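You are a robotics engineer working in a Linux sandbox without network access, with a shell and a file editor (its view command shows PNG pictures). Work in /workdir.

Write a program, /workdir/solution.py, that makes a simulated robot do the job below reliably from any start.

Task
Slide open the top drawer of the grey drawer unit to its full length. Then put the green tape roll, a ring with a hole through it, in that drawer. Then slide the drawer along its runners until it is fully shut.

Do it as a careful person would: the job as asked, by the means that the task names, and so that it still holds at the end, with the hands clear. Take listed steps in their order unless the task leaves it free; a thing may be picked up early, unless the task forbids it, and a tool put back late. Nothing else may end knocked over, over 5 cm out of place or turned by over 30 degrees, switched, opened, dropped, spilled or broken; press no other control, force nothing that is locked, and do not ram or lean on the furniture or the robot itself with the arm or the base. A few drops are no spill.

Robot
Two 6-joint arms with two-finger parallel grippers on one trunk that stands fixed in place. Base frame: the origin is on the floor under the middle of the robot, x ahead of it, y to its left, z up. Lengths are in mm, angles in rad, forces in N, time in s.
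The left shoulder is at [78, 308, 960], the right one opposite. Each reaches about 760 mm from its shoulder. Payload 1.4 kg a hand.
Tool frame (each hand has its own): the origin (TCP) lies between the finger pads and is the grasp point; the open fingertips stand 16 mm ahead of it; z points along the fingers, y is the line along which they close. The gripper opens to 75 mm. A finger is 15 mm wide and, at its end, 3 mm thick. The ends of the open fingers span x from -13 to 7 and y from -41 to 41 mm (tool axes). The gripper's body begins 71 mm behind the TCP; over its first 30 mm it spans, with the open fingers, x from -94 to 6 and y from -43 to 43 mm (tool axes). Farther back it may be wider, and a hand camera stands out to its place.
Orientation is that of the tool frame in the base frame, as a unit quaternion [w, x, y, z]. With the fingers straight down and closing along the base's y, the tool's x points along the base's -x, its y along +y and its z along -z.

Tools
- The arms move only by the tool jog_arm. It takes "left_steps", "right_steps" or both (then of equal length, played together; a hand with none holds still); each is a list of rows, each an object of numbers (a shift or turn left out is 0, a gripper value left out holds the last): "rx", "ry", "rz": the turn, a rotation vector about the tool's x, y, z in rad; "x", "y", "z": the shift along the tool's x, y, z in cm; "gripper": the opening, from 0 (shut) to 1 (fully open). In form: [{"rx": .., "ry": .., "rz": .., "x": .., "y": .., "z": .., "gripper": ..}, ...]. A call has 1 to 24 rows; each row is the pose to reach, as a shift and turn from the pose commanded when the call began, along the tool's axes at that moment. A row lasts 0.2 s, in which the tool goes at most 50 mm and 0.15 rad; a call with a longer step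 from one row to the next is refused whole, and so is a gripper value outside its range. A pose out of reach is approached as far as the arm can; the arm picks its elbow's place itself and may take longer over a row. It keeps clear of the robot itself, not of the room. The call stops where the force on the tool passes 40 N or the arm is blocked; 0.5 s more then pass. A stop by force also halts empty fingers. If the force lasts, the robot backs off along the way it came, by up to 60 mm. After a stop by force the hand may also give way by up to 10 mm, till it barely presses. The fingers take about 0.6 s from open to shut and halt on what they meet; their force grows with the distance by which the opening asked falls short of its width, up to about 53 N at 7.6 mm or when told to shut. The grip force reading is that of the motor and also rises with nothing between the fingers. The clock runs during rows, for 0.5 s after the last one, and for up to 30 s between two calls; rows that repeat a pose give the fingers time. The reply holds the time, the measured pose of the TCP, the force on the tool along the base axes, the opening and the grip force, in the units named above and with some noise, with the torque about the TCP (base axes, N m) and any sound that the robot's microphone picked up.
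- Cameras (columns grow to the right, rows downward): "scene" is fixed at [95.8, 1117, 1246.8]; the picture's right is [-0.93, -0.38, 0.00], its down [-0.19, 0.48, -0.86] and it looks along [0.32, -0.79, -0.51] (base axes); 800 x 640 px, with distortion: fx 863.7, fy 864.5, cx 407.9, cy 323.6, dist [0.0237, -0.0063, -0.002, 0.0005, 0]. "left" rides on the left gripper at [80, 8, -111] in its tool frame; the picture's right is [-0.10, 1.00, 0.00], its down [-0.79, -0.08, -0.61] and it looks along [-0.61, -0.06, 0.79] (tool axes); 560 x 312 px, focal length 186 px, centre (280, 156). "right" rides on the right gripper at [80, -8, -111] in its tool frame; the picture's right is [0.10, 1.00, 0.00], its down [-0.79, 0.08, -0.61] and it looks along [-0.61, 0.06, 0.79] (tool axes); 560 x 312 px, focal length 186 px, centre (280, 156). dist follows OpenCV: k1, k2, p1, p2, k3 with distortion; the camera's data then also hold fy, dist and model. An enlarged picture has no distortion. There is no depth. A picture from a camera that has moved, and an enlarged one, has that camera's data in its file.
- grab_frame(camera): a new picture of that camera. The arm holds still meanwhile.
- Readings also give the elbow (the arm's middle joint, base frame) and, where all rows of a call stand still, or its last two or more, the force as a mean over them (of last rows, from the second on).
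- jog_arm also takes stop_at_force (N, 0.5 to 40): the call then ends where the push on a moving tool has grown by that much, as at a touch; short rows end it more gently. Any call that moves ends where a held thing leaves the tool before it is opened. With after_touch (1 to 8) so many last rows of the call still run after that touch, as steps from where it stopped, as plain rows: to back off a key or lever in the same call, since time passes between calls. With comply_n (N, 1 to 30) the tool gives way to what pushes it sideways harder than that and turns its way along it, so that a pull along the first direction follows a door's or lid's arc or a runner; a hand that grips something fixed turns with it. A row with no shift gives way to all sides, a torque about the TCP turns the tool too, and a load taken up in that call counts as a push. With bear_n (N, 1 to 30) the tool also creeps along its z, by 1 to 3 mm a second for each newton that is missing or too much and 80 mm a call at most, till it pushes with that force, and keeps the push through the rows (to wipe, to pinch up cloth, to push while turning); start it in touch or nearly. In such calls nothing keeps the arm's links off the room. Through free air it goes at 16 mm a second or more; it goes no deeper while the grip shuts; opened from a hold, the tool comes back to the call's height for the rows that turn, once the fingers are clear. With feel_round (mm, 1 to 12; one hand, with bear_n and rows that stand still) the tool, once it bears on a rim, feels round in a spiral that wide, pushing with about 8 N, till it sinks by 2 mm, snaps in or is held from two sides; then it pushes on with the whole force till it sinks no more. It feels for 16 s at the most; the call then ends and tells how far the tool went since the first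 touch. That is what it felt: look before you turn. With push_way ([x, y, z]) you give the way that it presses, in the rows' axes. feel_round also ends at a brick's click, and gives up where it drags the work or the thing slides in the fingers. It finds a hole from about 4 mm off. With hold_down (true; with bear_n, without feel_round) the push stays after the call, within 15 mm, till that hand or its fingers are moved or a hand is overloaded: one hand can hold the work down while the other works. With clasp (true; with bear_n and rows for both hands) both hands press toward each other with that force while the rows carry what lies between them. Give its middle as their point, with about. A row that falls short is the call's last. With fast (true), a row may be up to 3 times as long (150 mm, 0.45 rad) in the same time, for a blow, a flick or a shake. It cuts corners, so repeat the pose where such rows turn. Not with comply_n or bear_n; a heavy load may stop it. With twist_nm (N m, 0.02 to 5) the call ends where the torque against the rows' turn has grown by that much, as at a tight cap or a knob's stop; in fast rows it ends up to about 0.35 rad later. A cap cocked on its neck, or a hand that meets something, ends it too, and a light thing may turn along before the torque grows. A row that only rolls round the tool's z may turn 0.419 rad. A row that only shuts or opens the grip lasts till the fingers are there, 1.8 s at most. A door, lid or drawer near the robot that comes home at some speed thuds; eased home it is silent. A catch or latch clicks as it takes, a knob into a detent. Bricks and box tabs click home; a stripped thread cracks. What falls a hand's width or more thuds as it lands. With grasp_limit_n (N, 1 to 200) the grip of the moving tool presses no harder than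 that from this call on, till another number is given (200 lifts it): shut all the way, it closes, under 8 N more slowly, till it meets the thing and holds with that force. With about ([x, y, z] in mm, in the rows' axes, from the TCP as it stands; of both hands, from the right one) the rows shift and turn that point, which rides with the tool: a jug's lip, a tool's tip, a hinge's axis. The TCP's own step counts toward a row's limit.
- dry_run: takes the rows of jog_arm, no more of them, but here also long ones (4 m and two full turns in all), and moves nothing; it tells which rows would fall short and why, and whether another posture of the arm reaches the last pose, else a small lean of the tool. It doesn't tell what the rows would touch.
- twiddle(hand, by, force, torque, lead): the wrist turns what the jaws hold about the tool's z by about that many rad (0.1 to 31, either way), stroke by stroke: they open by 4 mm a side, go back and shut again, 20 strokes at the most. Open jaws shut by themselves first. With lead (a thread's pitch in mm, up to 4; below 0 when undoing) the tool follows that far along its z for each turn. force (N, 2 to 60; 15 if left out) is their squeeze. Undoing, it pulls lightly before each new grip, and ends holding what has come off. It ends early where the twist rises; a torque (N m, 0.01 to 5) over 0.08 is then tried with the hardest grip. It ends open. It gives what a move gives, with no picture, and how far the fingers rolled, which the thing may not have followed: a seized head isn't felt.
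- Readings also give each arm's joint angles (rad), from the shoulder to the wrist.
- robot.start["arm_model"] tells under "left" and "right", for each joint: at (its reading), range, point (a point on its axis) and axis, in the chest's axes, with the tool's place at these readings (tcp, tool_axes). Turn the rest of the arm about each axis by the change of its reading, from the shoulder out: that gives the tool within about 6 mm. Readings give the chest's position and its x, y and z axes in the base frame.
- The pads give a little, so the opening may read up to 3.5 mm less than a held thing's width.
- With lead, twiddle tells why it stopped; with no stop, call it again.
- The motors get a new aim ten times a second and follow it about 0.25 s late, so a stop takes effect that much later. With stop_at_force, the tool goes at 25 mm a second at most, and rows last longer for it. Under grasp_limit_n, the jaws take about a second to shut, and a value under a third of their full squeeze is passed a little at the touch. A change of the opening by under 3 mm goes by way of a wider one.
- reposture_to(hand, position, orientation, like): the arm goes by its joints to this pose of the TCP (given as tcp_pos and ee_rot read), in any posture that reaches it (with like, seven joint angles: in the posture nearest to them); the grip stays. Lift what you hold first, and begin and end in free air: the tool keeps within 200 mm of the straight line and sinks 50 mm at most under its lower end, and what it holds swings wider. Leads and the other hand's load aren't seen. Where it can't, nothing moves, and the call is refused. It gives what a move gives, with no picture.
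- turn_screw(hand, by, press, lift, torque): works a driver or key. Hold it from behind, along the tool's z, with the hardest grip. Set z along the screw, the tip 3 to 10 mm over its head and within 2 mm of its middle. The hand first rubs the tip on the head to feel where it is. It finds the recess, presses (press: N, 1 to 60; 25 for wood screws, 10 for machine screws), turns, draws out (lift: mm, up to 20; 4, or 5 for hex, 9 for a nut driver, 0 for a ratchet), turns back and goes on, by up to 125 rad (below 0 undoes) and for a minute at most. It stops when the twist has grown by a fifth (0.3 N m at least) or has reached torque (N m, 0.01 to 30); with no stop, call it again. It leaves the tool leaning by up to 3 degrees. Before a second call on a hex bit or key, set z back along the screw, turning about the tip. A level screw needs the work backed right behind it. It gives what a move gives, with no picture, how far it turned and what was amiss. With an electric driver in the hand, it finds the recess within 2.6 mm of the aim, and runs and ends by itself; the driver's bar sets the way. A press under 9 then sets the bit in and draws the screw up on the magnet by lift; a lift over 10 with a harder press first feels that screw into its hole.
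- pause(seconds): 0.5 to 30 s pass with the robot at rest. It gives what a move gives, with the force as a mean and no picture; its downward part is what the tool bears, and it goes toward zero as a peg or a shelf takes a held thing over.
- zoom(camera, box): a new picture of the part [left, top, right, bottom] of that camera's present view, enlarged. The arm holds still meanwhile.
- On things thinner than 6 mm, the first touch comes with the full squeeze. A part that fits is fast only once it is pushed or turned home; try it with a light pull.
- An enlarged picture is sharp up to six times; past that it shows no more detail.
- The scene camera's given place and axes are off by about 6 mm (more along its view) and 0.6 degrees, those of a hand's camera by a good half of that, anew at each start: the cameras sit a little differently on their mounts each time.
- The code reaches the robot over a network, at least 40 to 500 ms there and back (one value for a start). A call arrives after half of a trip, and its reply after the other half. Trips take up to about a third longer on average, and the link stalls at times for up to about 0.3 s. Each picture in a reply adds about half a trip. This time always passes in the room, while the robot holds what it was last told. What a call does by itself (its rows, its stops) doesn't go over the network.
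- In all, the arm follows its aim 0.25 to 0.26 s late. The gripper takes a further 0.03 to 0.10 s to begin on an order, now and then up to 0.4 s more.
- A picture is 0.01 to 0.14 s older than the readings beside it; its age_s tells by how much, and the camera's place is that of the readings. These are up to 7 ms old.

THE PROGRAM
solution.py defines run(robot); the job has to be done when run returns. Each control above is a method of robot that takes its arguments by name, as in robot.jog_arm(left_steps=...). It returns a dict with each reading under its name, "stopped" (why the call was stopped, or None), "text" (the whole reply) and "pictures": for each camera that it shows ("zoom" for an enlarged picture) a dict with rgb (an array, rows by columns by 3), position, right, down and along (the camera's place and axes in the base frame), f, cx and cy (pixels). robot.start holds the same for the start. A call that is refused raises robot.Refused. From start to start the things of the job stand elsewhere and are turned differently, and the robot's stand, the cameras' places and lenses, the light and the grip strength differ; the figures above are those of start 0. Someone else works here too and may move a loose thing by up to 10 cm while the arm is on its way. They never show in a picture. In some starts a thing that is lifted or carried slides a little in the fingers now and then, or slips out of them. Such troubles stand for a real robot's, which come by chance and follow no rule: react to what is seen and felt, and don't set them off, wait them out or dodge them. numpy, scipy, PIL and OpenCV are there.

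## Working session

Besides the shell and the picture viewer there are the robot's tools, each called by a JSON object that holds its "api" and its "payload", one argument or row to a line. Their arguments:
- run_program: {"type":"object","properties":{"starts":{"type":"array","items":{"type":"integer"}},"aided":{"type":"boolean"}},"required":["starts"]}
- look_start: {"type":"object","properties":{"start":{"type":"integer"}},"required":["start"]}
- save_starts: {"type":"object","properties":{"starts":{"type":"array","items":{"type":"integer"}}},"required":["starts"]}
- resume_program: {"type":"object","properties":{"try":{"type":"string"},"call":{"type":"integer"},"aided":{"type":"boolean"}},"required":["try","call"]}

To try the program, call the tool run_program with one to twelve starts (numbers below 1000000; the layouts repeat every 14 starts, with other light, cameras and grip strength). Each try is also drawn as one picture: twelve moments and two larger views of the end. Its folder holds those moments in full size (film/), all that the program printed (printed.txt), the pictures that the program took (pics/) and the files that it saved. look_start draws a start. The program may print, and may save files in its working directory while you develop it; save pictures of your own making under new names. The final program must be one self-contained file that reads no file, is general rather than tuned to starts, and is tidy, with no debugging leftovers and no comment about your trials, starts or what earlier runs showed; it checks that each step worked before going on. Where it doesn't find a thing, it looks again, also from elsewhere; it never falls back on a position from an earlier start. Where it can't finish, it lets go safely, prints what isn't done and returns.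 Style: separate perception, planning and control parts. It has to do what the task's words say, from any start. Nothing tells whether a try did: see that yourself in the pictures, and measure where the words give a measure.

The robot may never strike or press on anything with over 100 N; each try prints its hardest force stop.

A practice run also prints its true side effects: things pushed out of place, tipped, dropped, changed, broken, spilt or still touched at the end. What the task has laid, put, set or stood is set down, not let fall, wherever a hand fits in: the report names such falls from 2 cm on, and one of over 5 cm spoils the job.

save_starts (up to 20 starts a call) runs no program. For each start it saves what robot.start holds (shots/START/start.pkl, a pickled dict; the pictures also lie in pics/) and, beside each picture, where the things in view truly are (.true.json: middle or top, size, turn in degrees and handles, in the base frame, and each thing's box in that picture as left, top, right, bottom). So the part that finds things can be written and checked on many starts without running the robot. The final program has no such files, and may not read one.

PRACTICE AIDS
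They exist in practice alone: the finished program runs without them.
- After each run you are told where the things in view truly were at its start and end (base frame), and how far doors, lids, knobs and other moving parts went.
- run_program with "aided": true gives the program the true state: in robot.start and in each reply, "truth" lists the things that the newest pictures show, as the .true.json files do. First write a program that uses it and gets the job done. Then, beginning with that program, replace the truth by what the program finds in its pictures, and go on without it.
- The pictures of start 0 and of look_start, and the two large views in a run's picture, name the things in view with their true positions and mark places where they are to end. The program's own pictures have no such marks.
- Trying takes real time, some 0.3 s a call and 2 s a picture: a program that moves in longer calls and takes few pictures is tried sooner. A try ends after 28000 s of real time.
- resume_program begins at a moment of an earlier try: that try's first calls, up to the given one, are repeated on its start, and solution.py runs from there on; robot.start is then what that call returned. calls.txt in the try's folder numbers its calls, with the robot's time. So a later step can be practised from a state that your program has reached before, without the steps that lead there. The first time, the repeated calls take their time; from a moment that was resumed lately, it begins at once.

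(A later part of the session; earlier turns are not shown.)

```bash
cd /workdir; cat src/a_head.py src/b_see.py
```

```text
"""Open the top drawer fully, lay the green tape roll in it, and shut the drawer.

Lengths are in mm, angles in rad. Poses are 4 x 4 matrices. The "unit frame" has its
origin on the floor under the shut top handle, x along the way the drawers open, z up.

Parts: geometry, perception (pictures to poses), planning (poses and ways for the arms),
control (moving an arm), and the job itself.
"""
import itertools
import re
from collections import Counter
from dataclasses import dataclass

import cv2
import numpy as np
from scipy import ndimage
from scipy.optimize import least_squares
from scipy.spatial.transform import Rotation

# The drawer unit's make, in the unit frame.
FRONT, BACK, HALF_WIDTH, FOOT, TOP = -37.0, -592.0, 210.0, 48.0, 600.0
BAR_HEIGHTS, BAR_HALF, BAR_RADIUS = (516.0, 367.0, 157.0), 85.0, 6.0
GAP_HEIGHTS = (576.0, 457.5, 278.0)
PANEL_BACK, PANEL_FOOT, PANEL_TOP = -55.0, 459.0, 574.0
TRAY_FRONT, TRAY_FLOOR, TRAY_RIM = -68.0, 490.0, 550.0
WALL_INNER, WALL_OUTER = 166.0, 178.0
TRAVEL = 455.0

# The tape roll's make.
TAPE_RADIUS, TAPE_CORE_RADIUS, TAPE_HEIGHT = 31.0, 19.0, 19.0

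# The robot's make, in the base frame.
FULL_OPENING, COLUMN_RADIUS = 75.0, 85.0
PLATFORM = np.array([[[-250.0, -460.0, 780.0], [160.0, 460.0, 858.0]]])

X, Y, Z = np.eye(3)


class Trouble(Exception):
    """A step did not work out."""


# ======================================================================================
# Geometry
# ======================================================================================

def normed(v):
    v = np.asarray(v, float)
    return v / np.linalg.norm(v, axis=-1, keepdims=True)


def dot(a, b):
    return (a * b).sum(axis=-1)


def turn(vector):
    return Rotation.from_rotvec(vector).as_matrix()


def turn_vector(matrix):
    return Rotation.from_matrix(matrix).as_rotvec()


def pose(axes=np.eye(3), place=(0.0, 0.0, 0.0)):
    result = np.eye(4)
    result[:3, :3], result[:3, 3] = axes, place
    return result


def inverse(p):
    return pose(p[:3, :3].T, -p[:3, :3].T @ p[:3, 3])


def apply(p, points):
    return np.asarray(points, float) @ p[:3, :3].T + p[:3, 3]


def shifted(p, by):
    return pose(p[:3, :3], p[:3, 3] + by)


def raised(p, height):
    return shifted(p, Z * max(0.0, height - p[2, 3]))


def backed(p, distance):
    """The pose drawn back along the tool's fingers."""
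    return shifted(p, -distance * p[:3, 2])


def heading(azimuth):
    return np.array([np.cos(azimuth), np.sin(azimuth), 0.0])


def azimuth_of(v):
    return np.arctan2(v[1], v[0])


def leaning(azimuth, lean, roll=0.0):
    """Tool axes with the fingers leaning from straight down toward an azimuth."""
    return turn(Z * azimuth) @ turn(Y * (np.pi - lean)) @ turn(Z * roll)


def gap_between(a, b):
    """Distance and angle between two poses."""
    return (np.linalg.norm(a[:3, 3] - b[:3, 3]),
            np.linalg.norm(turn_vector(a[:3, :3].T @ b[:3, :3])))


def line_of_poses(a, b, step=30.0, turn_step=0.1):
    """Evenly spaced poses after a, up to b."""
    distance, angle = gap_between(a, b)
    count = max(1, int(np.ceil(max(distance / step, angle / turn_step))))
    shares = np.arange(1, count + 1)[:, None] / count
    poses = np.tile(np.eye(4), (count, 1, 1))
    poses[:, :3, :3] = a[:3, :3] @ turn(shares * turn_vector(a[:3, :3].T @ b[:3, :3]))
    poses[:, :3, 3] = a[:3, 3] + shares * (b[:3, 3] - a[:3, 3])
    return poses


def poses_through(stops, step=30.0, turn_step=0.1):
    """Poses on straight lines from the first stop through the others."""
    return np.concatenate([line_of_poses(a, b, step, turn_step) for a, b in itertools.pairwise(stops)])


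def unit_boxes(opening, spread=0.0):
    """The unit's solid parts as (low corner, high corner), with its top drawer out by opening +- spread."""
    under, least, most = TRAY_FLOOR - 12, opening - spread, opening + spread
    return np.array([
        [[BACK, -HALF_WIDTH, FOOT], [FRONT, HALF_WIDTH, TOP]],
        [[PANEL_BACK + least, -HALF_WIDTH, PANEL_FOOT], [FRONT + most, HALF_WIDTH, PANEL_TOP]],
        [[TRAY_FRONT + least, -WALL_OUTER, under], [FRONT + most, WALL_OUTER, TRAY_RIM]],
        [[TRAY_FRONT, -WALL_OUTER, under], [FRONT + most, WALL_OUTER, TRAY_FLOOR]],
        [[TRAY_FRONT, -WALL_OUTER, under], [FRONT + most, -WALL_INNER, TRAY_RIM]],
        [[TRAY_FRONT, WALL_INNER, under], [FRONT + most, WALL_OUTER, TRAY_RIM]]])


# ======================================================================================
# Perception
# ======================================================================================

class View:
    """An undistorted picture with its camera; for a hand camera also the tool's reading."""

    def __init__(self, picture, tool=None, mount_error=(0.0, 0.0, 0.0), width=None):
        self.rgb = np.ascontiguousarray(picture["rgb"], np.uint8)
        self.focal = np.array([picture["f"], picture.get("fy", picture["f"])], float)
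        self.centre = np.array([picture["cx"], picture["cy"]], float)
        axes = np.array([picture[k] for k in ("right", "down", "along")], float).T
        self.camera = pose(Rotation.from_matrix(axes).as_matrix(), picture["position"])
        self.shade = np.log(self.rgb.astype(np.float32).mean(axis=2) + 10)
        self.colours = np.log(cv2.GaussianBlur(self.rgb.astype(np.float32), (0, 0), 0.8) + 10)
        self.tool = tool
        self.hidden = np.zeros(self.shade.shape, np.uint8)
        if tool is not None:
            self.mount = shifted(inverse(tool) @ self.camera, mount_error)
            self.camera = tool @ self.mount
        if width is not None:
            self._hide_gripper(width)

    def _hide_gripper(self, width):
        body = [(x, y, z) for x in (-94, 6) for y in (-50, 50) for z in (-65, -115)]
        fingers = [[(x, side * (width / 2 + y), z) for x, y, z in
                    ((7, 0, 16), (7, 3, 16), (-10, 0, 16), (-94, 0, -60),
                     (10, 0, -65), (8, 24, -54), (10, 25, -65))]
                   for side in (-1, 1)]
        for part in [body] + fingers:
            outline = cv2.convexHull(self.project(self.mount, part).round().astype(np.int32))
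            cv2.fillConvexPoly(self.hidden, outline, 1)
            cv2.polylines(self.hidden, [outline], True, 1, int(self.focal[0] / 30))

    def project(self, camera, points):
        local = apply(inverse(camera), points)
        return local[..., :2] / np.maximum(local[..., 2:], 1.0) * self.focal + self.centre

    def size_of(self, camera, point, length):
        """How many pixels a length at a point spans."""
        return length * self.focal[0] / np.linalg.norm(point - camera[:3, 3], axis=-1)

    def rays(self, camera, pixels):
        flat = (np.asarray(pixels, float) - self.centre) / self.focal
        return np.concatenate([flat, np.ones_like(flat[..., :1])], -1) @ camera[:3, :3].T

    def on_level(self, camera, pixels, height):
        rays = self.rays(camera, pixels)
        return camera[:3, 3] + rays * (height - camera[2, 3]) / np.minimum(rays[..., 2:], -1e-3)

    def sample(self, layer, pixels):
        """Values of a layer at pixels; NaN beyond the picture and where the gripper is."""
        layer = np.where(self.hidden > 0, np.nan, layer).astype(np.float32)
        where = np.moveaxis(np.asarray(pixels)[..., ::-1], -1, 0)
        return ndimage.map_coordinates(layer, where, order=1, cval=np.nan, prefilter=False)


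def unblocked(eye, points, boxes):
    """Which points the eye sees past the boxes."""
    way = (points - eye)[:, None, :] + 1e-9
    low, high = (boxes[:, 0] + 1.5 - eye) / way, (boxes[:, 1] - 1.5 - eye) / way
    enter, leave = np.minimum(low, high).max(axis=2), np.maximum(low, high).min(axis=2)
    return ~((enter < leave) & (enter < 1) & (leave > 0)).any(axis=1)


# ---- The drawer unit: its edges are fitted to a hand camera's picture ----

STEP, SEAM, BRIGHT_INSIDE = range(3)


def unit_lines(eye, opening):
    """The unit's lines as (start, end, kind, moves with the drawer, a point inside).

    The top's front edge counts twice, so that the fainter edge just under it is not taken for it.
    """
    lines = []

    def add(a, b, kind=STEP, moves=False, inside=None):
        by = X * opening * moves
        lines.append((np.add(a, by), np.add(b, by), kind, moves,
                      np.add(a if inside is None else inside, by)))

    def across(x, half, z, kind=STEP, moves=False):
        add((x, -half, z), (x, half, z), kind, moves)

    def rod(a, b, radius, kind, moves):
        side = radius * normed(np.cross(b - a, eye - a - X * opening * moves))
        for sign in (-1, 1):
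            add(a + sign * side, b + sign * side, kind, moves, a)
            if kind == BRIGHT_INSIDE:
                end = (a + b + sign * (b - a)) / 2
                add(end - 0.7 * side, end + 0.7 * side, kind, moves, (a + b) / 2)

    is_open = opening > 25
    for height in BAR_HEIGHTS:
        moves = height == BAR_HEIGHTS[0]
        rod(Z * height - Y * BAR_HALF, Z * height + Y * BAR_HALF, BAR_RADIUS, BRIGHT_INSIDE, moves)
    for height in GAP_HEIGHTS[2 * is_open:]:
        across(FRONT, HALF_WIDTH, height, SEAM)
    for x, z in ((FRONT, TOP), (FRONT, TOP), (FRONT, FOOT), (BACK, TOP)):
        across(x, HALF_WIDTH, z)
    for sign in (-1, 1):
        y = sign * HALF_WIDTH
        add((FRONT, y, TOP), (BACK, y, TOP))
        add((FRONT, y, FOOT), (FRONT, y, PANEL_FOOT if is_open else TOP))
        if is_open:
            length = TRAY_FRONT + opening
            add((FRONT, y, PANEL_TOP), (PANEL_BACK, y, PANEL_TOP), moves=True)
            for y, z, kind in ((WALL_OUTER, TRAY_RIM, STEP), (WALL_INNER, TRAY_RIM, STEP),
                               (WALL_INNER, TRAY_FLOOR, SEAM)):
                add((FRONT, sign * y, z), (length, sign * y, z), kind)
    if is_open:
        across(FRONT, HALF_WIDTH, GAP_HEIGHTS[0] + 2)
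        across(FRONT, HALF_WIDTH, PANEL_TOP, moves=True)
        across(PANEL_BACK, HALF_WIDTH, PANEL_TOP, moves=True)
        across(TRAY_FRONT, WALL_INNER, TRAY_FLOOR, SEAM, moves=True)
    return lines


def line_pieces(view, camera, opening, spacing=12.0):
    """Short visible pieces of the unit's lines, about evenly spaced in the picture."""
    eye, boxes, rows = camera[:3, 3], unit_boxes(opening), []
    bars = np.array([[opening * (z == BAR_HEIGHTS[0]), 0, z] for z in BAR_HEIGHTS])[:, None]
    bars = bars + np.outer((-1, 1), (BAR_RADIUS + 2, BAR_HALF, BAR_RADIUS + 2))
    size = np.array(view.shade.shape[::-1])
    for a, b, kind, moves, inside in unit_lines(eye, opening):
        length = np.linalg.norm(b - a)
        count = max(1, int(length / 5)) if length > 20 else 1
        points = a + (b - a) * (np.arange(count)[:, None] + 0.5) / count
        pixels = view.project(camera, points)
        seen = ((points - eye) @ camera[:3, 2] > 30) & ((pixels > 0) & (pixels < size - 1)).all(1)
        seen &= unblocked(eye, points, boxes if kind == BRIGHT_INSIDE else np.vstack([boxes, bars]))
        points, pixels = points[seen], pixels[seen]
        along = view.project(camera, points + (b - a) / length) - pixels
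        scale = np.linalg.norm(along, axis=1)
        run = np.floor(np.cumsum(scale * length / count) / spacing + 0.5)
        for i in np.flatnonzero((np.diff(run, prepend=0) > 0) | (count == 1)):
            normal = np.array([along[i, 1], -along[i, 0]]) / max(scale[i], 1e-6)
            if (view.project(camera, points[i] + normed(inside - a + 1e-9)) - pixels[i]) @ normal < 0:
                normal = -normal
            half = min(spacing, scale[i] * length) / 2
            rows.append([*points[i], *pixels[i], *normal, half, kind, moves])
    rows = np.array(rows).reshape(-1, 10)
    return rows[view.hidden[rows[:, 4].astype(int), rows[:, 3].astype(int)] == 0]


def strongest_peaks(response, offsets, keep):
    """Offsets and heights of the highest local maxima in each row."""
    left, mid, right = response[:, :-2], response[:, 1:-1], response[:, 2:]
    height = np.nan_to_num(np.where((mid > left) & (mid >= right), np.maximum(mid, 0), 0))
    with np.errstate(all="ignore"):
        fine = np.clip(np.nan_to_num(0.5 * (left - right) / (left - 2 * mid + right)), -0.5, 0.5)
    best = np.argsort(-height, axis=1)[:, :keep]
    places = offsets[1:-1] + fine * (offsets[1] - offsets[0])
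    return np.take_along_axis(places, best, 1), np.take_along_axis(height, best, 1)


def edge_candidates(view, pieces, reach):
    """For each piece, where across it the picture shows such a line, and how clearly (0 to 1)."""
    offsets = np.arange(-reach - 4.0, reach + 5.0)
    normal, kind = pieces[:, 5:7], pieces[:, 8:9]
    along = normal[:, ::-1] * (1, -1) * pieces[:, 7:8]
    pixels = (pieces[:, None, None, 3:5] + offsets[:, None, None] * normal[:, None, None]
              + np.linspace(-1, 1, 7)[:, None] * along[:, None, None])
    profile = view.sample(view.shade, pixels).mean(axis=2)
    slope = ndimage.gaussian_filter1d(profile, 0.9, order=1, truncate=3, mode="nearest")
    dip = ndimage.correlate1d(profile, np.array([1, 1, -1, -2, -1, 1, 1]) / 6, mode="nearest")
    response = np.where(kind == STEP, abs(slope), np.where(kind == SEAM, dip, slope / 2))
    places, heights = strongest_peaks(response, offsets, 3 + int(reach) // 5)
    return places, heights ** 2 / (heights ** 2 + 0.012 ** 2)


def greyness(view, camera, opening, pieces, places):
    """For each candidate, whether the picture is as grey as the gripper where the unit would be (0 to 1)."""
    warmth = view.colours[..., 0] - view.colours[..., 2]
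    warmth = warmth - np.median(warmth[view.hidden > 0])
    eye, middles, normals, result = camera[:3, 3], pieces[:, 3:5], pieces[:, 5:7], np.ones_like(places)
    for sign in (-1, 1):
        beside = middles + sign * normals * view.size_of(camera, pieces[:, :3], 4.0)[:, None]
        on_unit = ~unblocked(eye, eye + 2000 * view.rays(camera, beside), unit_boxes(opening))
        seen = view.sample(warmth, middles[:, None] + (places[..., None] + 2.5 * sign) * normals[:, None])
        result[on_unit] *= np.clip((0.22 - np.nan_to_num(seen[on_unit])) / 0.14, 0, 1)
    return np.where(pieces[:, 8:9] == BRIGHT_INSIDE, 1.0, result)


@dataclass
class UnitFit:
    """The tool's pose in the unit frame and the drawer's opening, as a picture shows them."""
    tool: np.ndarray
    opening: float
    score: float = 0.0
    share: float = 0.0

    def merit(self):
        return self.score * self.share

    def changed(self, by, score=0.0, share=0.0):
        return UnitFit(pose(turn(by[:3]) @ self.tool[:3, :3], self.tool[:3, 3] + by[3:6]),
                       self.opening + by[6], score, share)

    def change_from(self, other):
        return np.r_[turn_vector(self.tool[:3, :3] @ other.tool[:3, :3].T),
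                     self.tool[:3, 3] - other.tool[:3, 3], self.opening - other.opening]


def align(slopes, places, strengths, present, starts):
    """Bring line pieces onto their candidates, from one or many starts about the present state.

    A state counts each unknown in units of its doubt; slopes tells how far that moves each piece.
    Gives the distinct results, best first, as (state, score, share of the pieces matched).
    """
    places = places + (slopes @ present)[:, None]

    def match(states, blur):
        misses = places - (states @ slopes.T)[..., None]
        weights = strengths * np.exp(-0.5 * (misses / blur) ** 2)
        pick = weights.argmax(axis=2)[..., None]
        return (np.take_along_axis(weights, pick, 2)[..., 0],
                np.take_along_axis(misses, pick, 2)[..., 0])

    def merit(states, blur):
        return match(states, blur)[0].sum(axis=1) - 0.5 * (states ** 2).sum(axis=1)

    states, blurs = present[None], (2.5, 2.0, 1.5, 1.2, 1.0, 1.0)
    if starts > 1:
        states = present + np.random.default_rng(0).normal(size=(starts, len(present)))
        states, blurs = states[np.argsort(-merit(states, 5.0))[:starts // 20]], (6, 5, 4, 3) + blurs
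    for blur in blurs:
        weights, misses = match(states, blur)
        weights = weights / blur ** 2
        normal = (weights[:, None] * slopes.T) @ slopes + np.eye(len(present))
        pull = (weights * misses) @ slopes - states
        states = states + np.linalg.solve(normal, pull[..., None])[..., 0]
    merits, shares, results = merit(states, 1.2), match(states, 1.2)[0].mean(axis=1), []
    for i in np.argsort(-merits):
        if len(results) < 4 and all(abs(slopes @ (states[i] - r[0])).max() > 3 for r in results):
            results.append((states[i], merits[i], shares[i]))
    return results


def refit_unit(view, fit, guess, doubt, reach, starts):
    """Better fits near a fit, held to the guess by the doubt of each unknown."""
    camera = fit.tool @ view.mount
    pieces = line_pieces(view, camera, fit.opening)
    if len(pieces) < 8:
        return []
    moved = [view.project(fit.changed(by).tool @ view.mount,
                          pieces[:, :3] + by[6] * pieces[:, 9:] * X) for by in np.diag(doubt) / 100]
    slopes = ((np.array(moved) - pieces[:, 3:5]) * pieces[:, 5:7]).sum(axis=2).T * 100
    places, strengths = edge_candidates(view, pieces, reach)
    strengths *= greyness(view, camera, fit.opening, pieces, places)
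    results = align(slopes, places, strengths, fit.change_from(guess) / doubt, starts)
    return [guess.changed(state * doubt, score, share) for state, score, share in results]


def fit_unit(view, guess, turn_doubt, shift_doubt, opening_doubt):
    """The best fit of the unit near a guess, or None."""
    doubt = np.r_[[turn_doubt] * 3, [shift_doubt] * 3, opening_doubt]
    fits = refit_unit(view, guess, guess, doubt, 45, 3000)
    for reach in (10, 6, 5):
        fits = [better for fit in fits for better in refit_unit(view, fit, guess, doubt, reach, 1)]
    return max(fits, key=UnitFit.merit, default=None)


def search_drawer(view, tool, turn_doubt, shift_doubt):
    """The best fit of the unit with its top drawer anywhere on its runners, or None."""
    fits = [fit_unit(view, UnitFit(tool, opening), turn_doubt, shift_doubt, 15.0)
            for opening in np.linspace(0.0, TRAVEL, 14)]
    return max(filter(None, fits), key=UnitFit.merit, default=None)


def handle_guesses(view, count=6, cell=5.0):
    """Level poses of the unit at which bright bars line up with its three handles."""
    ridges = cv2.morphologyEx(cv2.GaussianBlur(view.shade, (0, 0), 0.7), cv2.MORPH_TOPHAT,
                              cv2.getStructuringElement(cv2.MORPH_ELLIPSE, (11, 11)))
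    ridges = np.clip((ridges - 0.08) / 0.25, 0, 1)
    ridges *= cv2.cvtColor(view.rgb, cv2.COLOR_RGB2HSV)[..., 1] < 90
    xs, ys = np.meshgrid(np.arange(100, 1000, cell), np.arange(-900, 900, cell))
    layers = [np.nan_to_num(view.sample(ridges, view.project(
        view.camera, np.dstack([xs, ys, np.full_like(xs, height)])))) for height in BAR_HEIGHTS]
    u, v = np.meshgrid(*[np.arange(-28, 29) * cell] * 2)
    yaws, scores = np.radians(np.arange(0, 180, 5)), []
    for yaw in yaws:
        off, along = abs(u * np.cos(yaw) + v * np.sin(yaw)), abs(v * np.cos(yaw) - u * np.sin(yaw))
        bar = (off < 6) & (along < BAR_HALF)
        beside = (off > 14) & (off < 30) & (along < BAR_HALF)
        beyond = (off < 6) & (along > BAR_HALF + 15) & (along < BAR_HALF + 50)
        kernel = (bar / bar.sum() - beside / beside.sum() - 0.7 * beyond / beyond.sum())
        scores.append(sum(cv2.dilate(cv2.filter2D(layer, -1, kernel), np.ones((slack, slack)))
                          for layer, slack in zip(layers, (1, 5, 11))))
    best, best_yaw, guesses = np.max(scores, axis=0), np.argmax(scores, axis=0), []
    for _ in range(count):
        i = np.unravel_index(best.argmax(), best.shape)
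        place, yaw = np.array([xs[i], ys[i], 0]), yaws[best_yaw[i]]
        if heading(yaw) @ place > 0:
            yaw += np.pi
        guesses.append(pose(turn(Z * yaw), place))
        best[np.hypot(xs - xs[i], ys - ys[i]) < 50] = -np.inf
    return guesses


def search_unit(view):
    """The best fit of the shut unit anywhere in a hand camera's picture, or None."""
    fits = [fit_unit(view, UnitFit(inverse(guess) @ view.tool, 0.0), 0.05, 25.0, 0.1)
            for guess in handle_guesses(view)]
    return max(filter(None, fits), key=lambda fit: fit.score, default=None)


# ---- The camera's true seat on the hand: from the outline of the open fingers ----

FINGER_EDGES = (
    ((7.9, 39.7, 12), (7.9, 44.4, -14), (7.9, 53.2, -35), (7.9, 60.7, -54)),
    ((-7.7, 37.5, 10), (-16.9, 37.5, 0), (-26.3, 37.5, -15), (-37.0, 37.5, -32)),
    ((6.6, 37.5, 5), (11.7, 37.5, -50)))


def mount_error(views, doubt=3.0):
    """How far the camera sits from its given place (tool axes), from views with open fingers."""
    points, ways = np.array([
        (a + share * (b - a), (b - a) / 6)
        for edge in FINGER_EDGES for side in (-1, 1)
        for a, b in itertools.pairwise(np.multiply(edge, (1, side, 1)))
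        for share in (1 / 6, 1 / 2, 5 / 6)]).swapaxes(0, 1)
    evidence = []
    for view in views:
        pixels = view.project(view.mount, points)
        along = view.project(view.mount, points + ways) - pixels
        normals = normed(along[:, ::-1] * (1, -1))
        pieces = np.c_[points, pixels, normals, np.linalg.norm(along, axis=1), np.full(len(points), STEP)]
        moved = np.array([view.project(shifted(view.mount, by), points) for by in np.eye(3) * doubt])
        evidence.append((((moved - pixels) * normals).sum(axis=2).T, *edge_candidates(view, pieces, 16)))
    state, _, share = align(*map(np.concatenate, zip(*evidence)), np.zeros(3), 600)[0]
    return state * doubt if share > 0.5 else np.zeros(3)


# ---- The tape roll: its outline is fitted to a green patch ----

@dataclass
class Tape:
    centre: np.ndarray
    axis: np.ndarray

    def seen_from(self, frame):
        return Tape(apply(frame, self.centre), frame[:3, :3] @ self.axis)

    def half_height(self):
        upright = abs(self.axis[2])
        return TAPE_HEIGHT / 2 * upright + TAPE_RADIUS * np.sqrt(max(0.0, 1 - upright ** 2))


def green_patches(view):
    """Masks of the green patches in a picture, largest first; each takes in the paler green beside it."""
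    red, green, blue = np.moveaxis(cv2.GaussianBlur(view.rgb.astype(np.float32), (0, 0), 0.6), 2, 0)
    cast = np.median(green) / np.array([np.median(red), np.median(blue)])
    red, blue = red * np.clip(cast[0], 0.85, 1.15), blue * np.clip(cast[1], 0.85, 1.15)
    greenness = (green - np.maximum(red, blue)) / (green + 15)
    strong = greenness > 0.16
    mask = (strong | ndimage.binary_erosion(greenness > 0.09)) & (view.hidden == 0)
    labels, count = ndimage.label(ndimage.binary_opening(strong, np.ones((2, 2))))
    sizes = np.bincount(labels.ravel(), minlength=count + 1)[1:]
    return [ndimage.binary_dilation(labels == i + 1, iterations=int(np.sqrt(sizes[i]) / 2), mask=mask)
            for i in np.argsort(-sizes)[:6] if sizes[i] >= 20]


def middle_of(patch):
    return np.argwhere(patch).mean(axis=0)[::-1]


def patch_rim(view, patch):
    """Pixels along a patch's rim, except where the gripper or the picture's edge cuts it."""
    soft = cv2.resize(cv2.GaussianBlur(patch.astype(np.float32), (0, 0), 0.7), None, fx=3, fy=3)
    contours, _ = cv2.findContours((soft > 0.5).astype(np.uint8), cv2.RETR_LIST, cv2.CHAIN_APPROX_NONE)
    if not contours:
        return np.zeros((0, 2))
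    rim = (np.vstack(contours)[:, 0] - 1) / 3
    inside = ((rim > 1.5) & (rim < np.array(patch.shape[::-1]) - 2.5)).all(axis=1)
    rim = rim[inside & np.isfinite(view.sample(view.shade, rim))]
    return rim[::max(1, len(rim) // 200)]


def fit_tape(view, camera, patch, guess, height_doubt, tilt_doubt, in_sight=0.5):
    """The roll near a guess whose outline and core match a patch, with a share of them in sight; or None."""
    rim = patch_rim(view, patch)
    if len(rim) < 25:
        return None
    ring = np.array([heading(a) for a in np.linspace(0, 2 * np.pi, 60, endpoint=False)])
    body = np.vstack([ring * TAPE_RADIUS + Z * z * TAPE_HEIGHT / 2 for z in (-1, 1)])
    core = ring * TAPE_CORE_RADIUS + Z * TAPE_HEIGHT / 2
    ways = np.array([heading(a)[:2] for a in np.linspace(0, 2 * np.pi, 120, endpoint=False)]).T
    lying = Rotation.align_vectors([guess.axis], [Z])[0].as_matrix()

    def placed(state):
        return pose(lying @ turn([state[3], state[4], 0]), state[:3])

    def misses(state):
        outside = [(rim @ ways - (view.project(camera, apply(placed(state), shape)) @ ways).max(0)).max(1)
                   for shape in (body, core)]
        return np.where(abs(outside[0]) < abs(outside[1]), *outside)

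    def residuals(state):
        return np.r_[misses(state) * 0.5, (state[2] - guess.centre[2]) / height_doubt, state[3:] / tilt_doubt]

    eye = camera[:3, 3]
    toward = normed(view.rays(camera, middle_of(patch)))
    state = np.r_[eye + toward * np.linalg.norm(guess.centre - eye), 0, 0]
    for slack in (4.0, 0.7):
        state = least_squares(residuals, state, loss="soft_l1", f_scale=slack,
                              x_scale=[1, 1, 1, 0.02, 0.02], max_nfev=40).x
    matched = abs(misses(state)) < 1 + view.size_of(camera, state[:3], 1.6)
    spokes = rim[matched] - view.project(camera, state[:3])
    sectors = np.unique(np.floor(azimuth_of(spokes.T) * 6 / np.pi))
    if matched.mean() < 0.7 or len(sectors) < 12 * in_sight:
        return None
    return Tape(state[:3], placed(state)[:3, 2])


def rests_at(point, opening, slack=40.0):
    """Whether a point is over the unit's top or the open tray, at a roll's height."""
    x, y, z = point
    if z > (TOP + TRAY_RIM) / 2:
        return BACK - slack < x < FRONT + slack and abs(y) < HALF_WIDTH + slack
    return FRONT - slack < x < TRAY_FRONT + opening + slack and abs(y) < WALL_INNER + slack


def find_tape(view, camera, opening):
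    """The roll lying on the unit's top or in its tray (unit frame), or None."""
    found = []
    for patch in green_patches(view):
        for floor in (TOP, TRAY_FLOOR):
            guess = Tape(view.on_level(camera, middle_of(patch), floor + TAPE_HEIGHT / 2), Z)
            if rests_at(guess.centre, opening, 80.0):
                tape = fit_tape(view, camera, patch, guess, 5.0, 0.03, 0.75)
                if tape and abs(tape.centre[2] - guess.centre[2]) < 35 and rests_at(tape.centre, opening):
                    found.append((abs(tape.centre[2] - guess.centre[2]), tape))
    return min(found, key=lambda entry: entry[0], default=(0, None))[1]


def find_tape_near(view, camera, guess, height_doubt, tilt_doubt):
    """The roll about where a guess has it, or None."""
    expected, size = view.project(camera, guess.centre), view.size_of(camera, guess.centre, TAPE_RADIUS)
    near = [patch for patch in green_patches(view) if np.linalg.norm(middle_of(patch) - expected) < 2 * size]
    tape = fit_tape(view, camera, np.any(near, axis=0), guess, height_doubt, tilt_doubt) if near else None
    return tape if tape and np.linalg.norm(tape.centre - guess.centre) < 35 else None


# ---- What else lies in the drawer ----

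class TrayMap:
    """Which cells of the open tray's floor were seen, and which of them hold something."""
    CELL = 4.0

    def __init__(self, opening):
        self.opening = opening
        xs, ys = np.meshgrid(np.arange(FRONT, TRAY_FRONT + opening - 20, self.CELL),
                             np.arange(-WALL_INNER + 14, WALL_INNER - 13, self.CELL), indexing="ij")
        self.cells = np.dstack([xs, ys, np.full_like(xs, TRAY_FLOOR)])
        self.seen = np.zeros(xs.shape, bool)
        self.taken = np.zeros(xs.shape, bool)
        self.room = np.zeros(xs.shape)

    def add(self, view, camera):
        pixels = view.project(camera, self.cells)
        floor = np.dstack([view.sample(view.colours[..., c], pixels) for c in range(3)])
        seen = unblocked(camera[:3, 3], self.cells.reshape(-1, 3), unit_boxes(self.opening))
        seen = seen.reshape(self.seen.shape) & np.isfinite(floor[..., 0])
        seen = ndimage.binary_erosion(seen, iterations=2, border_value=1)
        if not seen.any():
            return
        nearest = ndimage.distance_transform_edt(~seen, return_distances=False, return_indices=True)
        floor = floor[tuple(nearest)]
        odd = floor - ndimage.median_filter(floor, size=(27, 27, 1), mode="reflect")
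        self.taken |= seen & ((abs(odd).max(axis=2) > 0.2) | (np.ptp(odd, axis=2) > 0.12))
        self.seen |= seen
        self.room = ndimage.distance_transform_edt(self.seen & ~self.taken) * self.CELL

    def room_at(self, points):
        """How far points are, in plan, from anything taken or unseen."""
        index = (np.asarray(points)[..., :2] - self.cells[0, 0, :2]) / self.CELL
        return ndimage.map_coordinates(self.room, np.moveaxis(index, -1, 0), order=1, mode="nearest")
```

```bash
cd /workdir; cat src/c_plan.py src/d_ctl.py
```

```text
# ======================================================================================
# Planning
# ======================================================================================

class Survey:
    """Where the unit stands, how far it is open, and how far each arm's readings are off."""
    LOST = 40.0  # The doubt at which the drawer has to be searched for anew.

    def __init__(self):
        self.unit = np.eye(4)
        self.opening, self.opening_doubt = 0.0, 0.1
        self.sightings = []
        self.errors = {}

    def add(self, side, reading, seen):
        """Take in that the tool, read at one pose, was seen at another (unit frame)."""
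        self.sightings.append((reading, seen))
        read, saw = np.array(self.sightings).swapaxes(0, 1)
        a, b = (p[:, :3, 3] - p[:, :3, 3].mean(axis=0) for p in (read, saw))
        by_places = (a.T @ b)[:2, :2] / (5.0 ** 2 * np.sqrt(len(a)))
        by_axes = (read[:, :3, :3] @ saw[:, :3, :3].swapaxes(1, 2)).mean(axis=0)[:2, :2] / (2 * 0.04 ** 2)
        fit = by_places + by_axes
        axes = turn(Z * np.arctan2(fit[1, 0] - fit[0, 1], fit[0, 0] + fit[1, 1]))
        self.unit = pose(axes, (read[:, :3, 3] - saw[:, :3, 3] @ axes.T).mean(axis=0) * (1, 1, 0))
        true = self.unit @ seen
        self.errors[side] = reading, true[:3, :3] @ reading[:3, :3].T, true[:3, 3] - reading[:3, 3]

    def novelty(self, side, readings):
        """How unlike poses are to the one at which the arm's error was last seen (0 to 1)."""
        last = self.errors[side][0]
        distance = np.linalg.norm(readings[..., :3, 3] - last[:3, 3], axis=-1)
        cosine = ((readings[..., :3, :3] * last[:3, :3]).sum(axis=(-1, -2)) - 1) / 2
        return np.minimum(1.0, distance / 600 + np.arccos(np.clip(cosine, -1, 1)) / 3)

    def error(self, side, readings):
        """The turn and shift from readings to the true poses. The shift holds only near where it was seen."""
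        if side not in self.errors:
            return np.eye(3), 0.0
        _, axes, shift = self.errors[side]
        return axes, np.multiply.outer(np.interp(self.novelty(side, readings), (0.15, 0.6), (1.0, 0.2)), shift)

    def doubts(self, side, reading):
        """How far the tool may be turned and shifted from where it is reckoned to be."""
        if side not in self.errors:
            return 0.06, 22.0
        novelty = self.novelty(side, reading)
        return 0.015 + 0.025 * novelty, 4.0 + 4.0 * novelty

    def in_unit(self, side, reading):
        axes, shift = self.error(side, reading)
        return inverse(self.unit) @ pose(axes @ reading[:3, :3], reading[:3, 3] + shift)

    def as_read(self, side, poses):
        result = self.unit @ poses
        result[..., :3, :3] = self.error(side, result)[0].T @ result[..., :3, :3]
        result[..., :3, 3] -= self.error(side, result)[1]
        return result

    def full_opening(self):
        """How far the drawer can come out: to the end of its runners, or to the robot's column."""
        x, y, _ = inverse(self.unit)[:3, 3]
        limits = [TRAVEL]
        for front, half_width in ((BAR_RADIUS, BAR_HALF), (FRONT, HALF_WIDTH)):
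            aside = max(0.0, abs(y) - half_width)
            if aside < COLUMN_RADIUS:
                limits.append(x - np.sqrt(COLUMN_RADIUS ** 2 - aside ** 2) - front)
        return min(limits)


class ArmModel:
    """An arm's joints: base yaw, three pitches, wrist yaw and roll."""
    SHOULDER_OUT, UPPER_ARM, FOREARM, ELBOW_SET, WRIST = 20.0, 264.0, 252.2, 0.24, 74.0
    TCP_FROM_WRIST = np.array([44.0, 0.0, 166.3])
    LIMITS = np.array([[-1.45, 2.0], [0.0, 3.0], [-1.47, 1.47], [-1.4, 1.4], [-1.98, 1.98]])

    def __init__(self, description, chest):
        self.base = np.array([*description["point"][0][:2], description["point"][1][2]]) + chest

    def solve(self, poses):
        """For tool poses as read: in joint range, shoulder-to-wrist stretch, and balls round the links."""
        x, z = poses[:, :3, 0], poses[:, :3, 2]
        wrist = poses[:, :3, 3] - poses[:, :3, :3] @ self.TCP_FROM_WRIST
        out = normed((wrist - self.base) * (1, 1, 0))
        across = np.cross(Z, out)
        hand = normed(z - across * dot(z, across)[:, None])
        under = np.cross(across, hand)
        shoulder, knuckle = self.base + self.SHOULDER_OUT * out, wrist - self.WRIST * hand
        stretch = np.linalg.norm(knuckle - shoulder, axis=1)

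        def pitch(v):
            return np.arctan2(dot(v, out), v[:, 2])

        a, b = self.UPPER_ARM, self.FOREARM
        bend = np.arccos(np.clip((stretch ** 2 - a ** 2 - b ** 2) / (2 * a * b), -1, 1))
        lift = pitch(knuckle - shoulder) - np.arctan2(b * np.sin(bend), a + b * np.cos(bend))
        joints = np.c_[lift, bend + self.ELBOW_SET, pitch(hand) % (2 * np.pi) - lift - bend - self.ELBOW_SET,
                       np.arcsin(np.clip(dot(z, across), -1, 1)),
                       np.arctan2(dot(np.cross(under, x), z), dot(under, x))]
        in_range = ((joints > self.LIMITS[:, 0]) & (joints < self.LIMITS[:, 1])).all(axis=1)
        elbow = shoulder + a * (np.sin(lift)[:, None] * out + np.cos(lift)[:, None] * Z)
        balls = [(wrist - 65 * under, 48), (knuckle, 55)]
        balls += [(elbow + share * (knuckle - elbow), 52) for share in (0, 0.2, 0.4, 0.6, 0.8)]
        balls += [(shoulder + share * (elbow - shoulder), 45) for share in (0.5, 0.75)]
        centres, radii = zip(*balls)
        return in_range, stretch, np.stack(centres, axis=1), np.array(radii)

    def reach_along(self, start, way, limit):
        """How far a pose as read can be shifted along a way before the stretch grows past a limit."""
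        distances = np.arange(0.0, TRAVEL, 2.0)
        stretch = self.solve(np.array([shifted(start, way * distance) for distance in distances]))[1]
        return distances[np.r_[stretch[1:] > max(stretch[0], limit), True].argmax()]


def hand_balls(width):
    """Balls (centre in the tool frame, radius with a margin) that cover the hand."""
    half = width / 2
    paired = [(0, half + 1.5, 10, 6), (-5, half + 4, -15, 14), (-22, half + 6, -25, 14),
              (-42, half + 8, -42, 16), (-62, half + 10, -50, 20), (-86, half + 10, -58, 22),
              (2, half + 14, -60, 20), (-2, 36, -80, 22), (-86, 36, -80, 22)]
    single = [(-44, 0, -115, 42), (-44, 0, -165, 42), (88, 0, -121, 29), (40, 0, -120, 18)]
    balls = np.array(paired + [(x, -y, z, r) for x, y, z, r in paired] + single, float)
    return balls[:, :3], balls[:, 3]


def box_distances(points, boxes):
    beyond = np.maximum(boxes[:, 0] - points[..., None, :], points[..., None, :] - boxes[:, 1])
    return (np.linalg.norm(np.maximum(beyond, 0), axis=-1) + np.minimum(beyond.max(axis=-1), 0)).min(axis=-1)


def longest_run(values, good):
    """The first and last value of the longest unbroken run of good ones."""
    labels, _ = ndimage.label(good)
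    run = values[labels == np.bincount(labels)[1:].argmax() + 1]
    return run[0], run[-1]


def first_of(options, good):
    return options[good.argmax()] if good.any() else None


PAST_SHUT = 25.0


@dataclass
class Hold:
    """A grip on a part of the drawer: the tool's pose is origin shifted along x, from low to high.

    It is taken at start; if that is None, at the drawer's opening. The fingers come open to width,
    from depth behind it.
    """
    origin: np.ndarray
    thickness: float
    width: float
    depth: float = 55.0
    low: float = 0.0
    high: float = 0.0
    start: float | None = None
    worth: float = 0.0

    @property
    def spot(self):
        return tuple(self.origin[:3, 3])

    def at(self, x):
        return shifted(self.origin, X * x)

    def room(self, sense, x):
        return self.high - x if sense > 0 else x - self.low


class Planner:
    """Poses and ways for one arm, in the unit frame."""
    LANE_HALF, BODY_MARGIN = 330.0, 22.0
    EASY_STRETCH, FAR_STRETCH, FULL_STRETCH = 502.0, 509.0, 514.0
    CLUTTER_TOP = TRAY_FLOOR + 55

    def __init__(self, side, model, survey):
        self.side, self.model, self.survey = side, model, survey

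    def margins(self, poses, width=FULL_OPENING, stretch=EASY_STRETCH, boxes=None, tray=None):
        """For each pose, the least room left to any obstacle; -inf where the arm can't take it."""
        poses = np.reshape(poses, (-1, 4, 4))
        in_range, stretches, links, link_radii = self.model.solve(self.survey.as_read(self.side, poses))
        centres, hand_radii = hand_balls(width)
        hand = centres @ poses[:, :3, :3].swapaxes(1, 2) + poses[:, None, :3, 3]
        balls = np.concatenate([hand, apply(inverse(self.survey.unit), links)], axis=1)
        in_base = apply(self.survey.unit, balls)
        room = np.min([box_distances(balls, unit_boxes(self.survey.opening) if boxes is None else boxes),
                       box_distances(in_base, PLATFORM) - self.BODY_MARGIN,
                       np.linalg.norm(in_base[..., :2], axis=-1) - COLUMN_RADIUS], axis=0)
        beside = self.LANE_HALF - abs(hand[..., 1])
        if tray is not None:
            above = np.maximum(hand[..., 2] - self.CLUTTER_TOP, 0)
            beside = np.minimum(beside, np.hypot(tray.room_at(hand), above))
        room[:, :len(centres)] = np.minimum(room[:, :len(centres)], beside)
        room = (room - np.r_[hand_radii, link_radii]).min(axis=1)
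        return np.where(in_range & (stretches <= stretch), room, -np.inf)

    def free(self, *args, **options):
        return self.margins(*args, **options) >= 0

    def stretch(self, tool):
        return self.model.solve(self.survey.as_read(self.side, tool[None]))[1][0]

    def base(self):
        return apply(inverse(self.survey.unit), self.model.base)

    def facing(self, point):
        return azimuth_of(point - self.base())

    def ways(self, start, goal, width):
        """Lists of poses to pass from start to goal that keep clear; roomy and short ones first."""
        boxes = unit_boxes(self.survey.opening, 2 * self.survey.opening_doubt)

        def room(*stops):
            return self.margins(poses_through(stops, 12.0), width, self.FULL_STRETCH, boxes).min()

        def exits(end, needed):
            out = heading(self.facing(end[:3, 3]))
            options = [shifted(end, Z * up + out * away)
                       for up in (0, 45, 100, 160, 230) for away in (0, 70, -70, 140)]
            return options[:1] + [option for option in options[1:] if room(end, option) >= needed]

        def length(stops):
            return sum(gap_between(a, b)[0] for a, b in itertools.pairwise([start, *stops, goal]))

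        ends = self.margins([start, goal], width, np.inf, boxes)
        tight = np.where(np.isfinite(ends), np.minimum(ends - 2, 10.0), 10.0)
        pairs = sorted(itertools.product(exits(start, tight[0]), exits(goal, tight[1])), key=length)
        facing = self.facing((start[:3, 3] + goal[:3, 3]) / 2)
        hubs = [pose(leaning(facing, 0.3), self.base() * (1, 1, 0) + out * heading(facing) + Z * height)
                for out, height in itertools.product((380.0, 450.0), (720.0, 800.0))]
        detours = sorted(((a, hub, b) for a, b in pairs[::5] for hub in hubs), key=length)
        direct = pairs[:1] if gap_between(start, goal)[0] < 70 else []
        least = tight.min()
        for options, needed in ((direct, least), (pairs, 15.0), (pairs, least), (detours, least)):
            for stops in options:
                if room(*stops) >= needed:
                    legs = itertools.pairwise([start, *stops, goal])
                    yield [b for a, b in legs if not np.allclose(a, b)] or [goal]

    def parking(self, home):
        """A folded pose, turned from the other arm as far as the lane or the home pose shows room."""
        facings = np.pi + np.linspace(0.4, -1.0, 8) * (1 if self.side == "left" else -1)
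        aside = abs(self.base()[1] + 300 * np.sin(facings))
        facing = facings[(aside <= max(self.LANE_HALF - 45, abs(home[1, 3]), aside.min())).argmax()]
        return pose(leaning(facing, 0.0), self.base() + 200 * heading(facing) + 40 * Z)

    def stroke_margins(self, hold, xs, boxes):
        """The room left at places along a hold, both in the grip and drawn back from it."""
        return np.min([self.margins([backed(hold.at(x), back) for x in xs], hold.width, boxes=boxes)
                       for back in (0, hold.depth)], axis=0)

    def front_holds(self, sense, tool):
        """The grips on the handle's bar and over the drawer's front that give a stroke out (1) or in (-1)."""
        rolls = (-np.pi / 2, np.pi / 2)
        holds = [Hold(pose(leaning(np.pi, lean, roll), Z * BAR_HEIGHTS[0]), 2 * BAR_RADIUS, 38.0)
                 for lean in np.radians(np.arange(20, 56, 5)) for roll in rolls]
        holds += [Hold(pose(leaning(np.pi, 0.0, roll), ((FRONT + TRAY_FRONT) / 2, y, TRAY_RIM - 4)),
                       FRONT - TRAY_FRONT, 66.0, 72.0)
                  for y in (-120.0, -60.0, 0.0, 60.0, 120.0) for roll in rolls]
        openings, opening = np.arange(-PAST_SHUT, TRAVEL + 61, 5.0), self.survey.opening
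        for hold in holds:
            on_bar = hold.origin[0, 3] == 0
            margins = self.stroke_margins(hold, openings, unit_boxes(0.0, 0.0 if on_bar else 20.0))
            good = np.where(on_bar & (openings < 0), np.isfinite(margins), margins >= 0)
            if not good.any():
                continue
            hold.low, hold.high = longest_run(openings, good)
            room = hold.high - opening if sense > 0 else opening - hold.low + 100 * (hold.low < -10)
            if hold.low + 10 <= opening <= hold.high - 25 and room > (100 if sense > 0 else 30):
                hold.worth = 150 + room + hold.high / 100 - 15 * gap_between(tool, hold.origin)[1]
                yield hold

    def wall_holds(self, sense):
        """The grips on the side walls of the tray that give a stroke out (1) or in (-1)."""
        xs, opening = np.arange(0.0, TRAVEL, 5.0), self.survey.opening
        wanted = self.survey.full_opening() - opening + 60 if sense > 0 else opening
        for y, azimuth, lean in itertools.product((-1, 1), (np.pi, 0.0), (0.0, 0.2, -0.2)):
            origin = pose(leaning(azimuth, lean), (0, y * (WALL_INNER + WALL_OUTER) / 2, TRAY_RIM - 14))
            hold = Hold(origin, WALL_OUTER - WALL_INNER, 52.0)
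            follows = self.stroke_margins(hold, xs, unit_boxes(2 * TRAVEL) + 10 * X) >= 0
            if not follows.any():
                continue
            hold.low, hold.high = longest_run(xs, follows)
            grips = self.stroke_margins(hold, xs, unit_boxes(opening, 20.0)) >= 0
            starts = xs[grips & (xs >= hold.low) & (xs <= min(hold.high, TRAY_FRONT + opening - 35))]
            if not len(starts):
                continue
            hold.start = starts[abs(starts - (hold.low + hold.high - sense * wanted) / 2).argmin()]
            if hold.room(sense, hold.start) > 40:
                stretch = self.stretch(hold.at(hold.start))
                hold.worth = (min(hold.room(sense, hold.start), wanted + 30) / 3 - max(0.0, stretch - 460)
                              - 25 * abs(lean) - 10 * (azimuth == 0))
                yield hold

    def holds(self, sense, tool):
        return [*self.front_holds(sense, tool), *self.wall_holds(sense)]

    def view_of(self, target, distance):
        """A pose from which the camera sees a point just past the fingertips, or None."""
        options = []
        for swing, lean in itertools.product((0.0, 0.5, -0.5), (0.0, 0.2, 0.4, 0.6, 0.8)):
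            axes = leaning(self.facing(target) + swing, lean)
            options.append(pose(axes, target - axes @ (80 - 0.36 * distance, 0, 0.93 * distance - 111)))
        return first_of(options, self.margins(options) > 10)

    def tray_view(self, x):
        """A pose that shows both walls of the open tray, with the picture's long side along it; or None."""
        near, options = np.sign(self.base()[1]), []
        for lean, height, side, along in itertools.product(
                (0.25, 0.12, 0.0), (850, 820, 790), (near, -near), (0, -30, 30, -60, 60)):
            axes = leaning(-side * np.pi / 2, -lean)
            eye = np.array([x + along, side * (WALL_OUTER - (height - TRAY_RIM) * np.tan(lean)), height])
            options.append(pose(axes, eye - axes @ (80, 0, -111)))
        return first_of(options, self.margins(options, 0.0) > 10)

    def grasps(self, centre):
        """Grasps across a roll that lies flat, the most upright first."""
        swings = np.radians([0, 15, -15, 30, -30, 50, -50, 70, -70, 90, -90])
        options = []
        for lean, swing in itertools.product(np.radians(np.arange(0, 43, 2.5)), swings):
            axes = leaning(self.facing(centre) + swing, lean)
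            place = centre - axes @ (-1.5, 0, 9)
            place[2] = centre[2] - TAPE_HEIGHT / 2 + 4 + 16 * np.cos(lean) + 7 * np.sin(lean)
            options.append(pose(axes, place))
        return options

    def grasp(self, centre, tray=None):
        """The most upright grasp across a roll that lies flat, or None."""
        options = self.grasps(centre)
        return first_of(options, self.free(options, tray=tray) & self.free([backed(p, 70) for p in options]))

    def hook(self, centre):
        """A pose with the shut fingertips on a far roll, in its hole's mouth if they get there; or None.

        The hand lies on its side to keep the camera clear, swung so that its tips are in line with the arm.
        """
        facing, options, costs = self.facing(centre), [], []
        side = np.sign(np.sin(facing))
        for short, lean in itertools.product((0, 3, 6, 10, 15, 20, 24, 28), np.arange(35, 63, 2.5)):
            axes = leaning(facing + 0.22 * side, np.radians(lean), -1.7 * side)
            tips = centre - short * heading(facing) + Z * TAPE_HEIGHT / 2
            options.append(pose(axes, tips - axes @ (-3, 0, 16)))
            costs.append(short + lean + max(0.0, self.stretch(options[-1]) - 495))
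        options = np.array(options)[np.argsort(costs)]
        return first_of(options, self.free(options, 0.0, self.FAR_STRETCH)
                        & self.free([backed(p, 60) for p in options], 0.0))

    def nearer_spot(self, centre):
        """The closest spot well inside the unit's top where a roll is easy to grasp, or None."""
        xs, ys = np.meshgrid(np.arange(FRONT - 52, BACK, -8.0),
                             np.arange(-HALF_WIDTH + 50, HALF_WIDTH - 49, 8.0))
        spots = np.c_[xs.ravel(), ys.ravel(), np.full(xs.size, centre[2])]
        spots = spots[np.argsort(np.linalg.norm(spots - centre, axis=1))]
        options = [pose(leaning(self.facing(spot), lean), spot + Z * 12)
                   for lean in np.radians([38, 41]) for spot in spots]
        return first_of(np.vstack([spots, spots]), self.free(options))

    def set_down(self, axes, held, tray):
        """The tool's pose that rests the held roll on the freest part of the tray, or None."""
        xs, ys = np.meshgrid(np.arange(FRONT + 60, TRAY_FRONT + tray.opening - 50, 12.0),
                             np.arange(-108.0, 109.0, 12.0))
        spots = np.c_[xs.ravel(), ys.ravel(), np.full(xs.size, TRAY_FLOOR)]
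        spots = spots[tray.room_at(spots) > TAPE_RADIUS + 6]
        best, best_worth = None, -np.inf
        for swing in np.radians(np.arange(-90, 91, 15)) if len(spots) else ():
            turned = pose(turn(Z * swing) @ axes)
            tape = held.seen_from(turned)
            options = [shifted(turned, spot + Z * tape.half_height() - tape.centre) for spot in spots]
            clear = np.min([self.margins([shifted(p, Z * up) for p in options], tray=tray)
                            for up in (0.0, 40.0, 130.0)], axis=0)
            worth = (np.minimum(tray.room_at(spots) - TAPE_RADIUS, 35) + 3 * np.minimum(clear, 6)
                     - 6 * abs(swing) - 0.03 * spots[:, 0])
            worth[clear < 0] = -np.inf
            if worth.max() > best_worth:
                best, best_worth = options[worth.argmax()], worth.max()
        return best


# ======================================================================================
# Control
# ======================================================================================

class Arm:
    """One arm with its camera. Poses here are as the motors read them, in the base frame.

    The joints are soft, so the pose commanded (aim) is kept apart from the pose reached (tool).
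    After a row out of reach the aim is only roughly known (adrift), till a long move bears it out.
    """

    def __init__(self, robot, side):
        self.robot, self.side = robot, side
        self.mount_error = np.zeros(3)
        self.usual_lag = np.zeros(3)
        self.finger_views, self.clicks, self.adrift = [], 0, False
        self._read(robot.start)
        self.home = self.aim = self.tool
        self.size = robot.start["pictures"][side]["rgb"].shape[1::-1]

    def _read(self, reply):
        w, x, y, z = reply[f"{self.side}_ee_rot"]
        self.tool = pose(Rotation.from_quat([x, y, z, w]).as_matrix(), reply[f"{self.side}_tcp_pos"])
        self.force = np.array(reply[f"{self.side}_contact_force"], float)
        self.width = reply[f"{self.side}_gripper_width"]
        self.clicks += "click" in reply.get("text", "")

    def _steps(self, aims, width=None):
        """Poses as rows for the robot; a turn counts on past half a circle."""
        rows, turned = [], np.zeros(3)
        for step in inverse(self.aim) @ np.reshape(aims, (-1, 4, 4)):
            before, turned = turned, turn_vector(step[:3, :3])
            if np.linalg.norm(turned - before) > np.pi:
                turned = turned - 2 * np.pi * normed(turned)
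            rows.append(dict(zip(("x", "y", "z", "rx", "ry", "rz"), map(float, [*step[:3, 3] / 10, *turned]))))
            if width is not None:
                rows[-1]["gripper"] = width / FULL_OPENING
        return {f"{self.side}_steps": rows}

    @property
    def lag(self):
        return self.aim[:3, 3] - self.tool[:3, 3]

    @property
    def here(self):
        """The pose from which to plan small steps: the place reached, the axes commanded."""
        return shifted(self.aim, -self.lag)

    def follow(self, aims, width=None):
        """Command poses, one a row. Tells whether all were in reach; raises Trouble at a stop."""
        for first in range(0, len(aims), 24):
            rows = [self.aim, *aims[first:first + 24]]
            reply = self.robot.jog_arm(**self._steps(rows[1:], width))
            self._read(reply)
            if reply["stopped"]:
                self.aim, self.adrift = self.tool, False
                raise Trouble(f"the {self.side} arm {reply['stopped']}")
            short = re.search(r"out of reach.*?row (\d+)(?:.*?short by ([\d.]+) mm)?", reply["text"])
            if short:
                asked, before = rows[int(short[1])], rows[int(short[1]) - 1]
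                back = line_of_poses(asked, before, 1.0, 0.003)
                self.aim = back[min(int(float(short[2] or 50)), len(back) - 1)]
                self.adrift = True
                return False
            self.aim = rows[-1]
        return True

    def can_pass(self, stops):
        rows = poses_through([self.aim, *stops], 1000.0, 1.0)
        return "fall short" not in self.robot.dry_run(**self._steps(rows))["text"]

    def push(self, by, step):
        """Shift the aim, whatever the tool makes of it. Tells whether that was in reach."""
        return self.follow(line_of_poses(self.aim, shifted(self.aim, by), step))

    def relax(self):
        """Take back what the aim has run ahead of the tool."""
        if np.linalg.norm(self.usual_lag - self.lag) > 8:
            self.push(self.usual_lag - self.lag, 6.0)

    def move(self, stops, step=30.0, within=6.0, width=None):
        """Go in straight lines through stops, and correct what the soft joints leave over."""
        goal = stops[-1][:3, 3]
        far = np.linalg.norm(goal - self.tool[:3, 3]) > 60
        lead = self.usual_lag if far else self.lag
        self.follow(poses_through([self.aim] + [shifted(stop, lead) for stop in stops], step), width)
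        if far and self.adrift:
            self.adrift = gap_between(self.aim, self.tool)[1] > 0.025
            if self.adrift:
                self.aim, self.usual_lag = self.tool, np.zeros(3)
                self.follow(line_of_poses(self.aim, stops[-1], step))
        for gain in (1.0, 0.9, 0.8, 0.7):
            miss = goal - self.tool[:3, 3]
            if np.linalg.norm(miss) <= within:
                break
            pressing = np.linalg.norm(self.lag - self.usual_lag) > 22 or -self.force @ normed(miss) > 18
            if pressing or not self.push(gain * miss, step):
                break
        if np.linalg.norm(goal - self.tool[:3, 3]) > within + 10:
            self.relax()
            raise Trouble(f"the {self.side} arm did not reach its goal")
        if far:
            self.usual_lag += 0.5 * (self.lag - self.usual_lag)

    def set_fingers(self, width):
        self.follow([self.aim], width)
        return self.width

    def view(self, around=None, times=1.0):
        """A picture of the whole view, or enlarged around a pixel."""
        half = np.array(self.size) / 2
        middle = half if around is None else np.clip(around, half / times, 2 * half - half / times)
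        box = [int(round(v)) for v in (*middle - half / times, *middle + half / times)]
        picture = self.robot.zoom(camera=self.side, box=box)["pictures"]["zoom"]
        if around is None and self.width > FULL_OPENING - 1 and len(self.finger_views) < 4:
            self.finger_views.append(View(picture, self.tool))
            self.mount_error = mount_error(self.finger_views)
        return View(picture, self.tool, self.mount_error, self.width)
```

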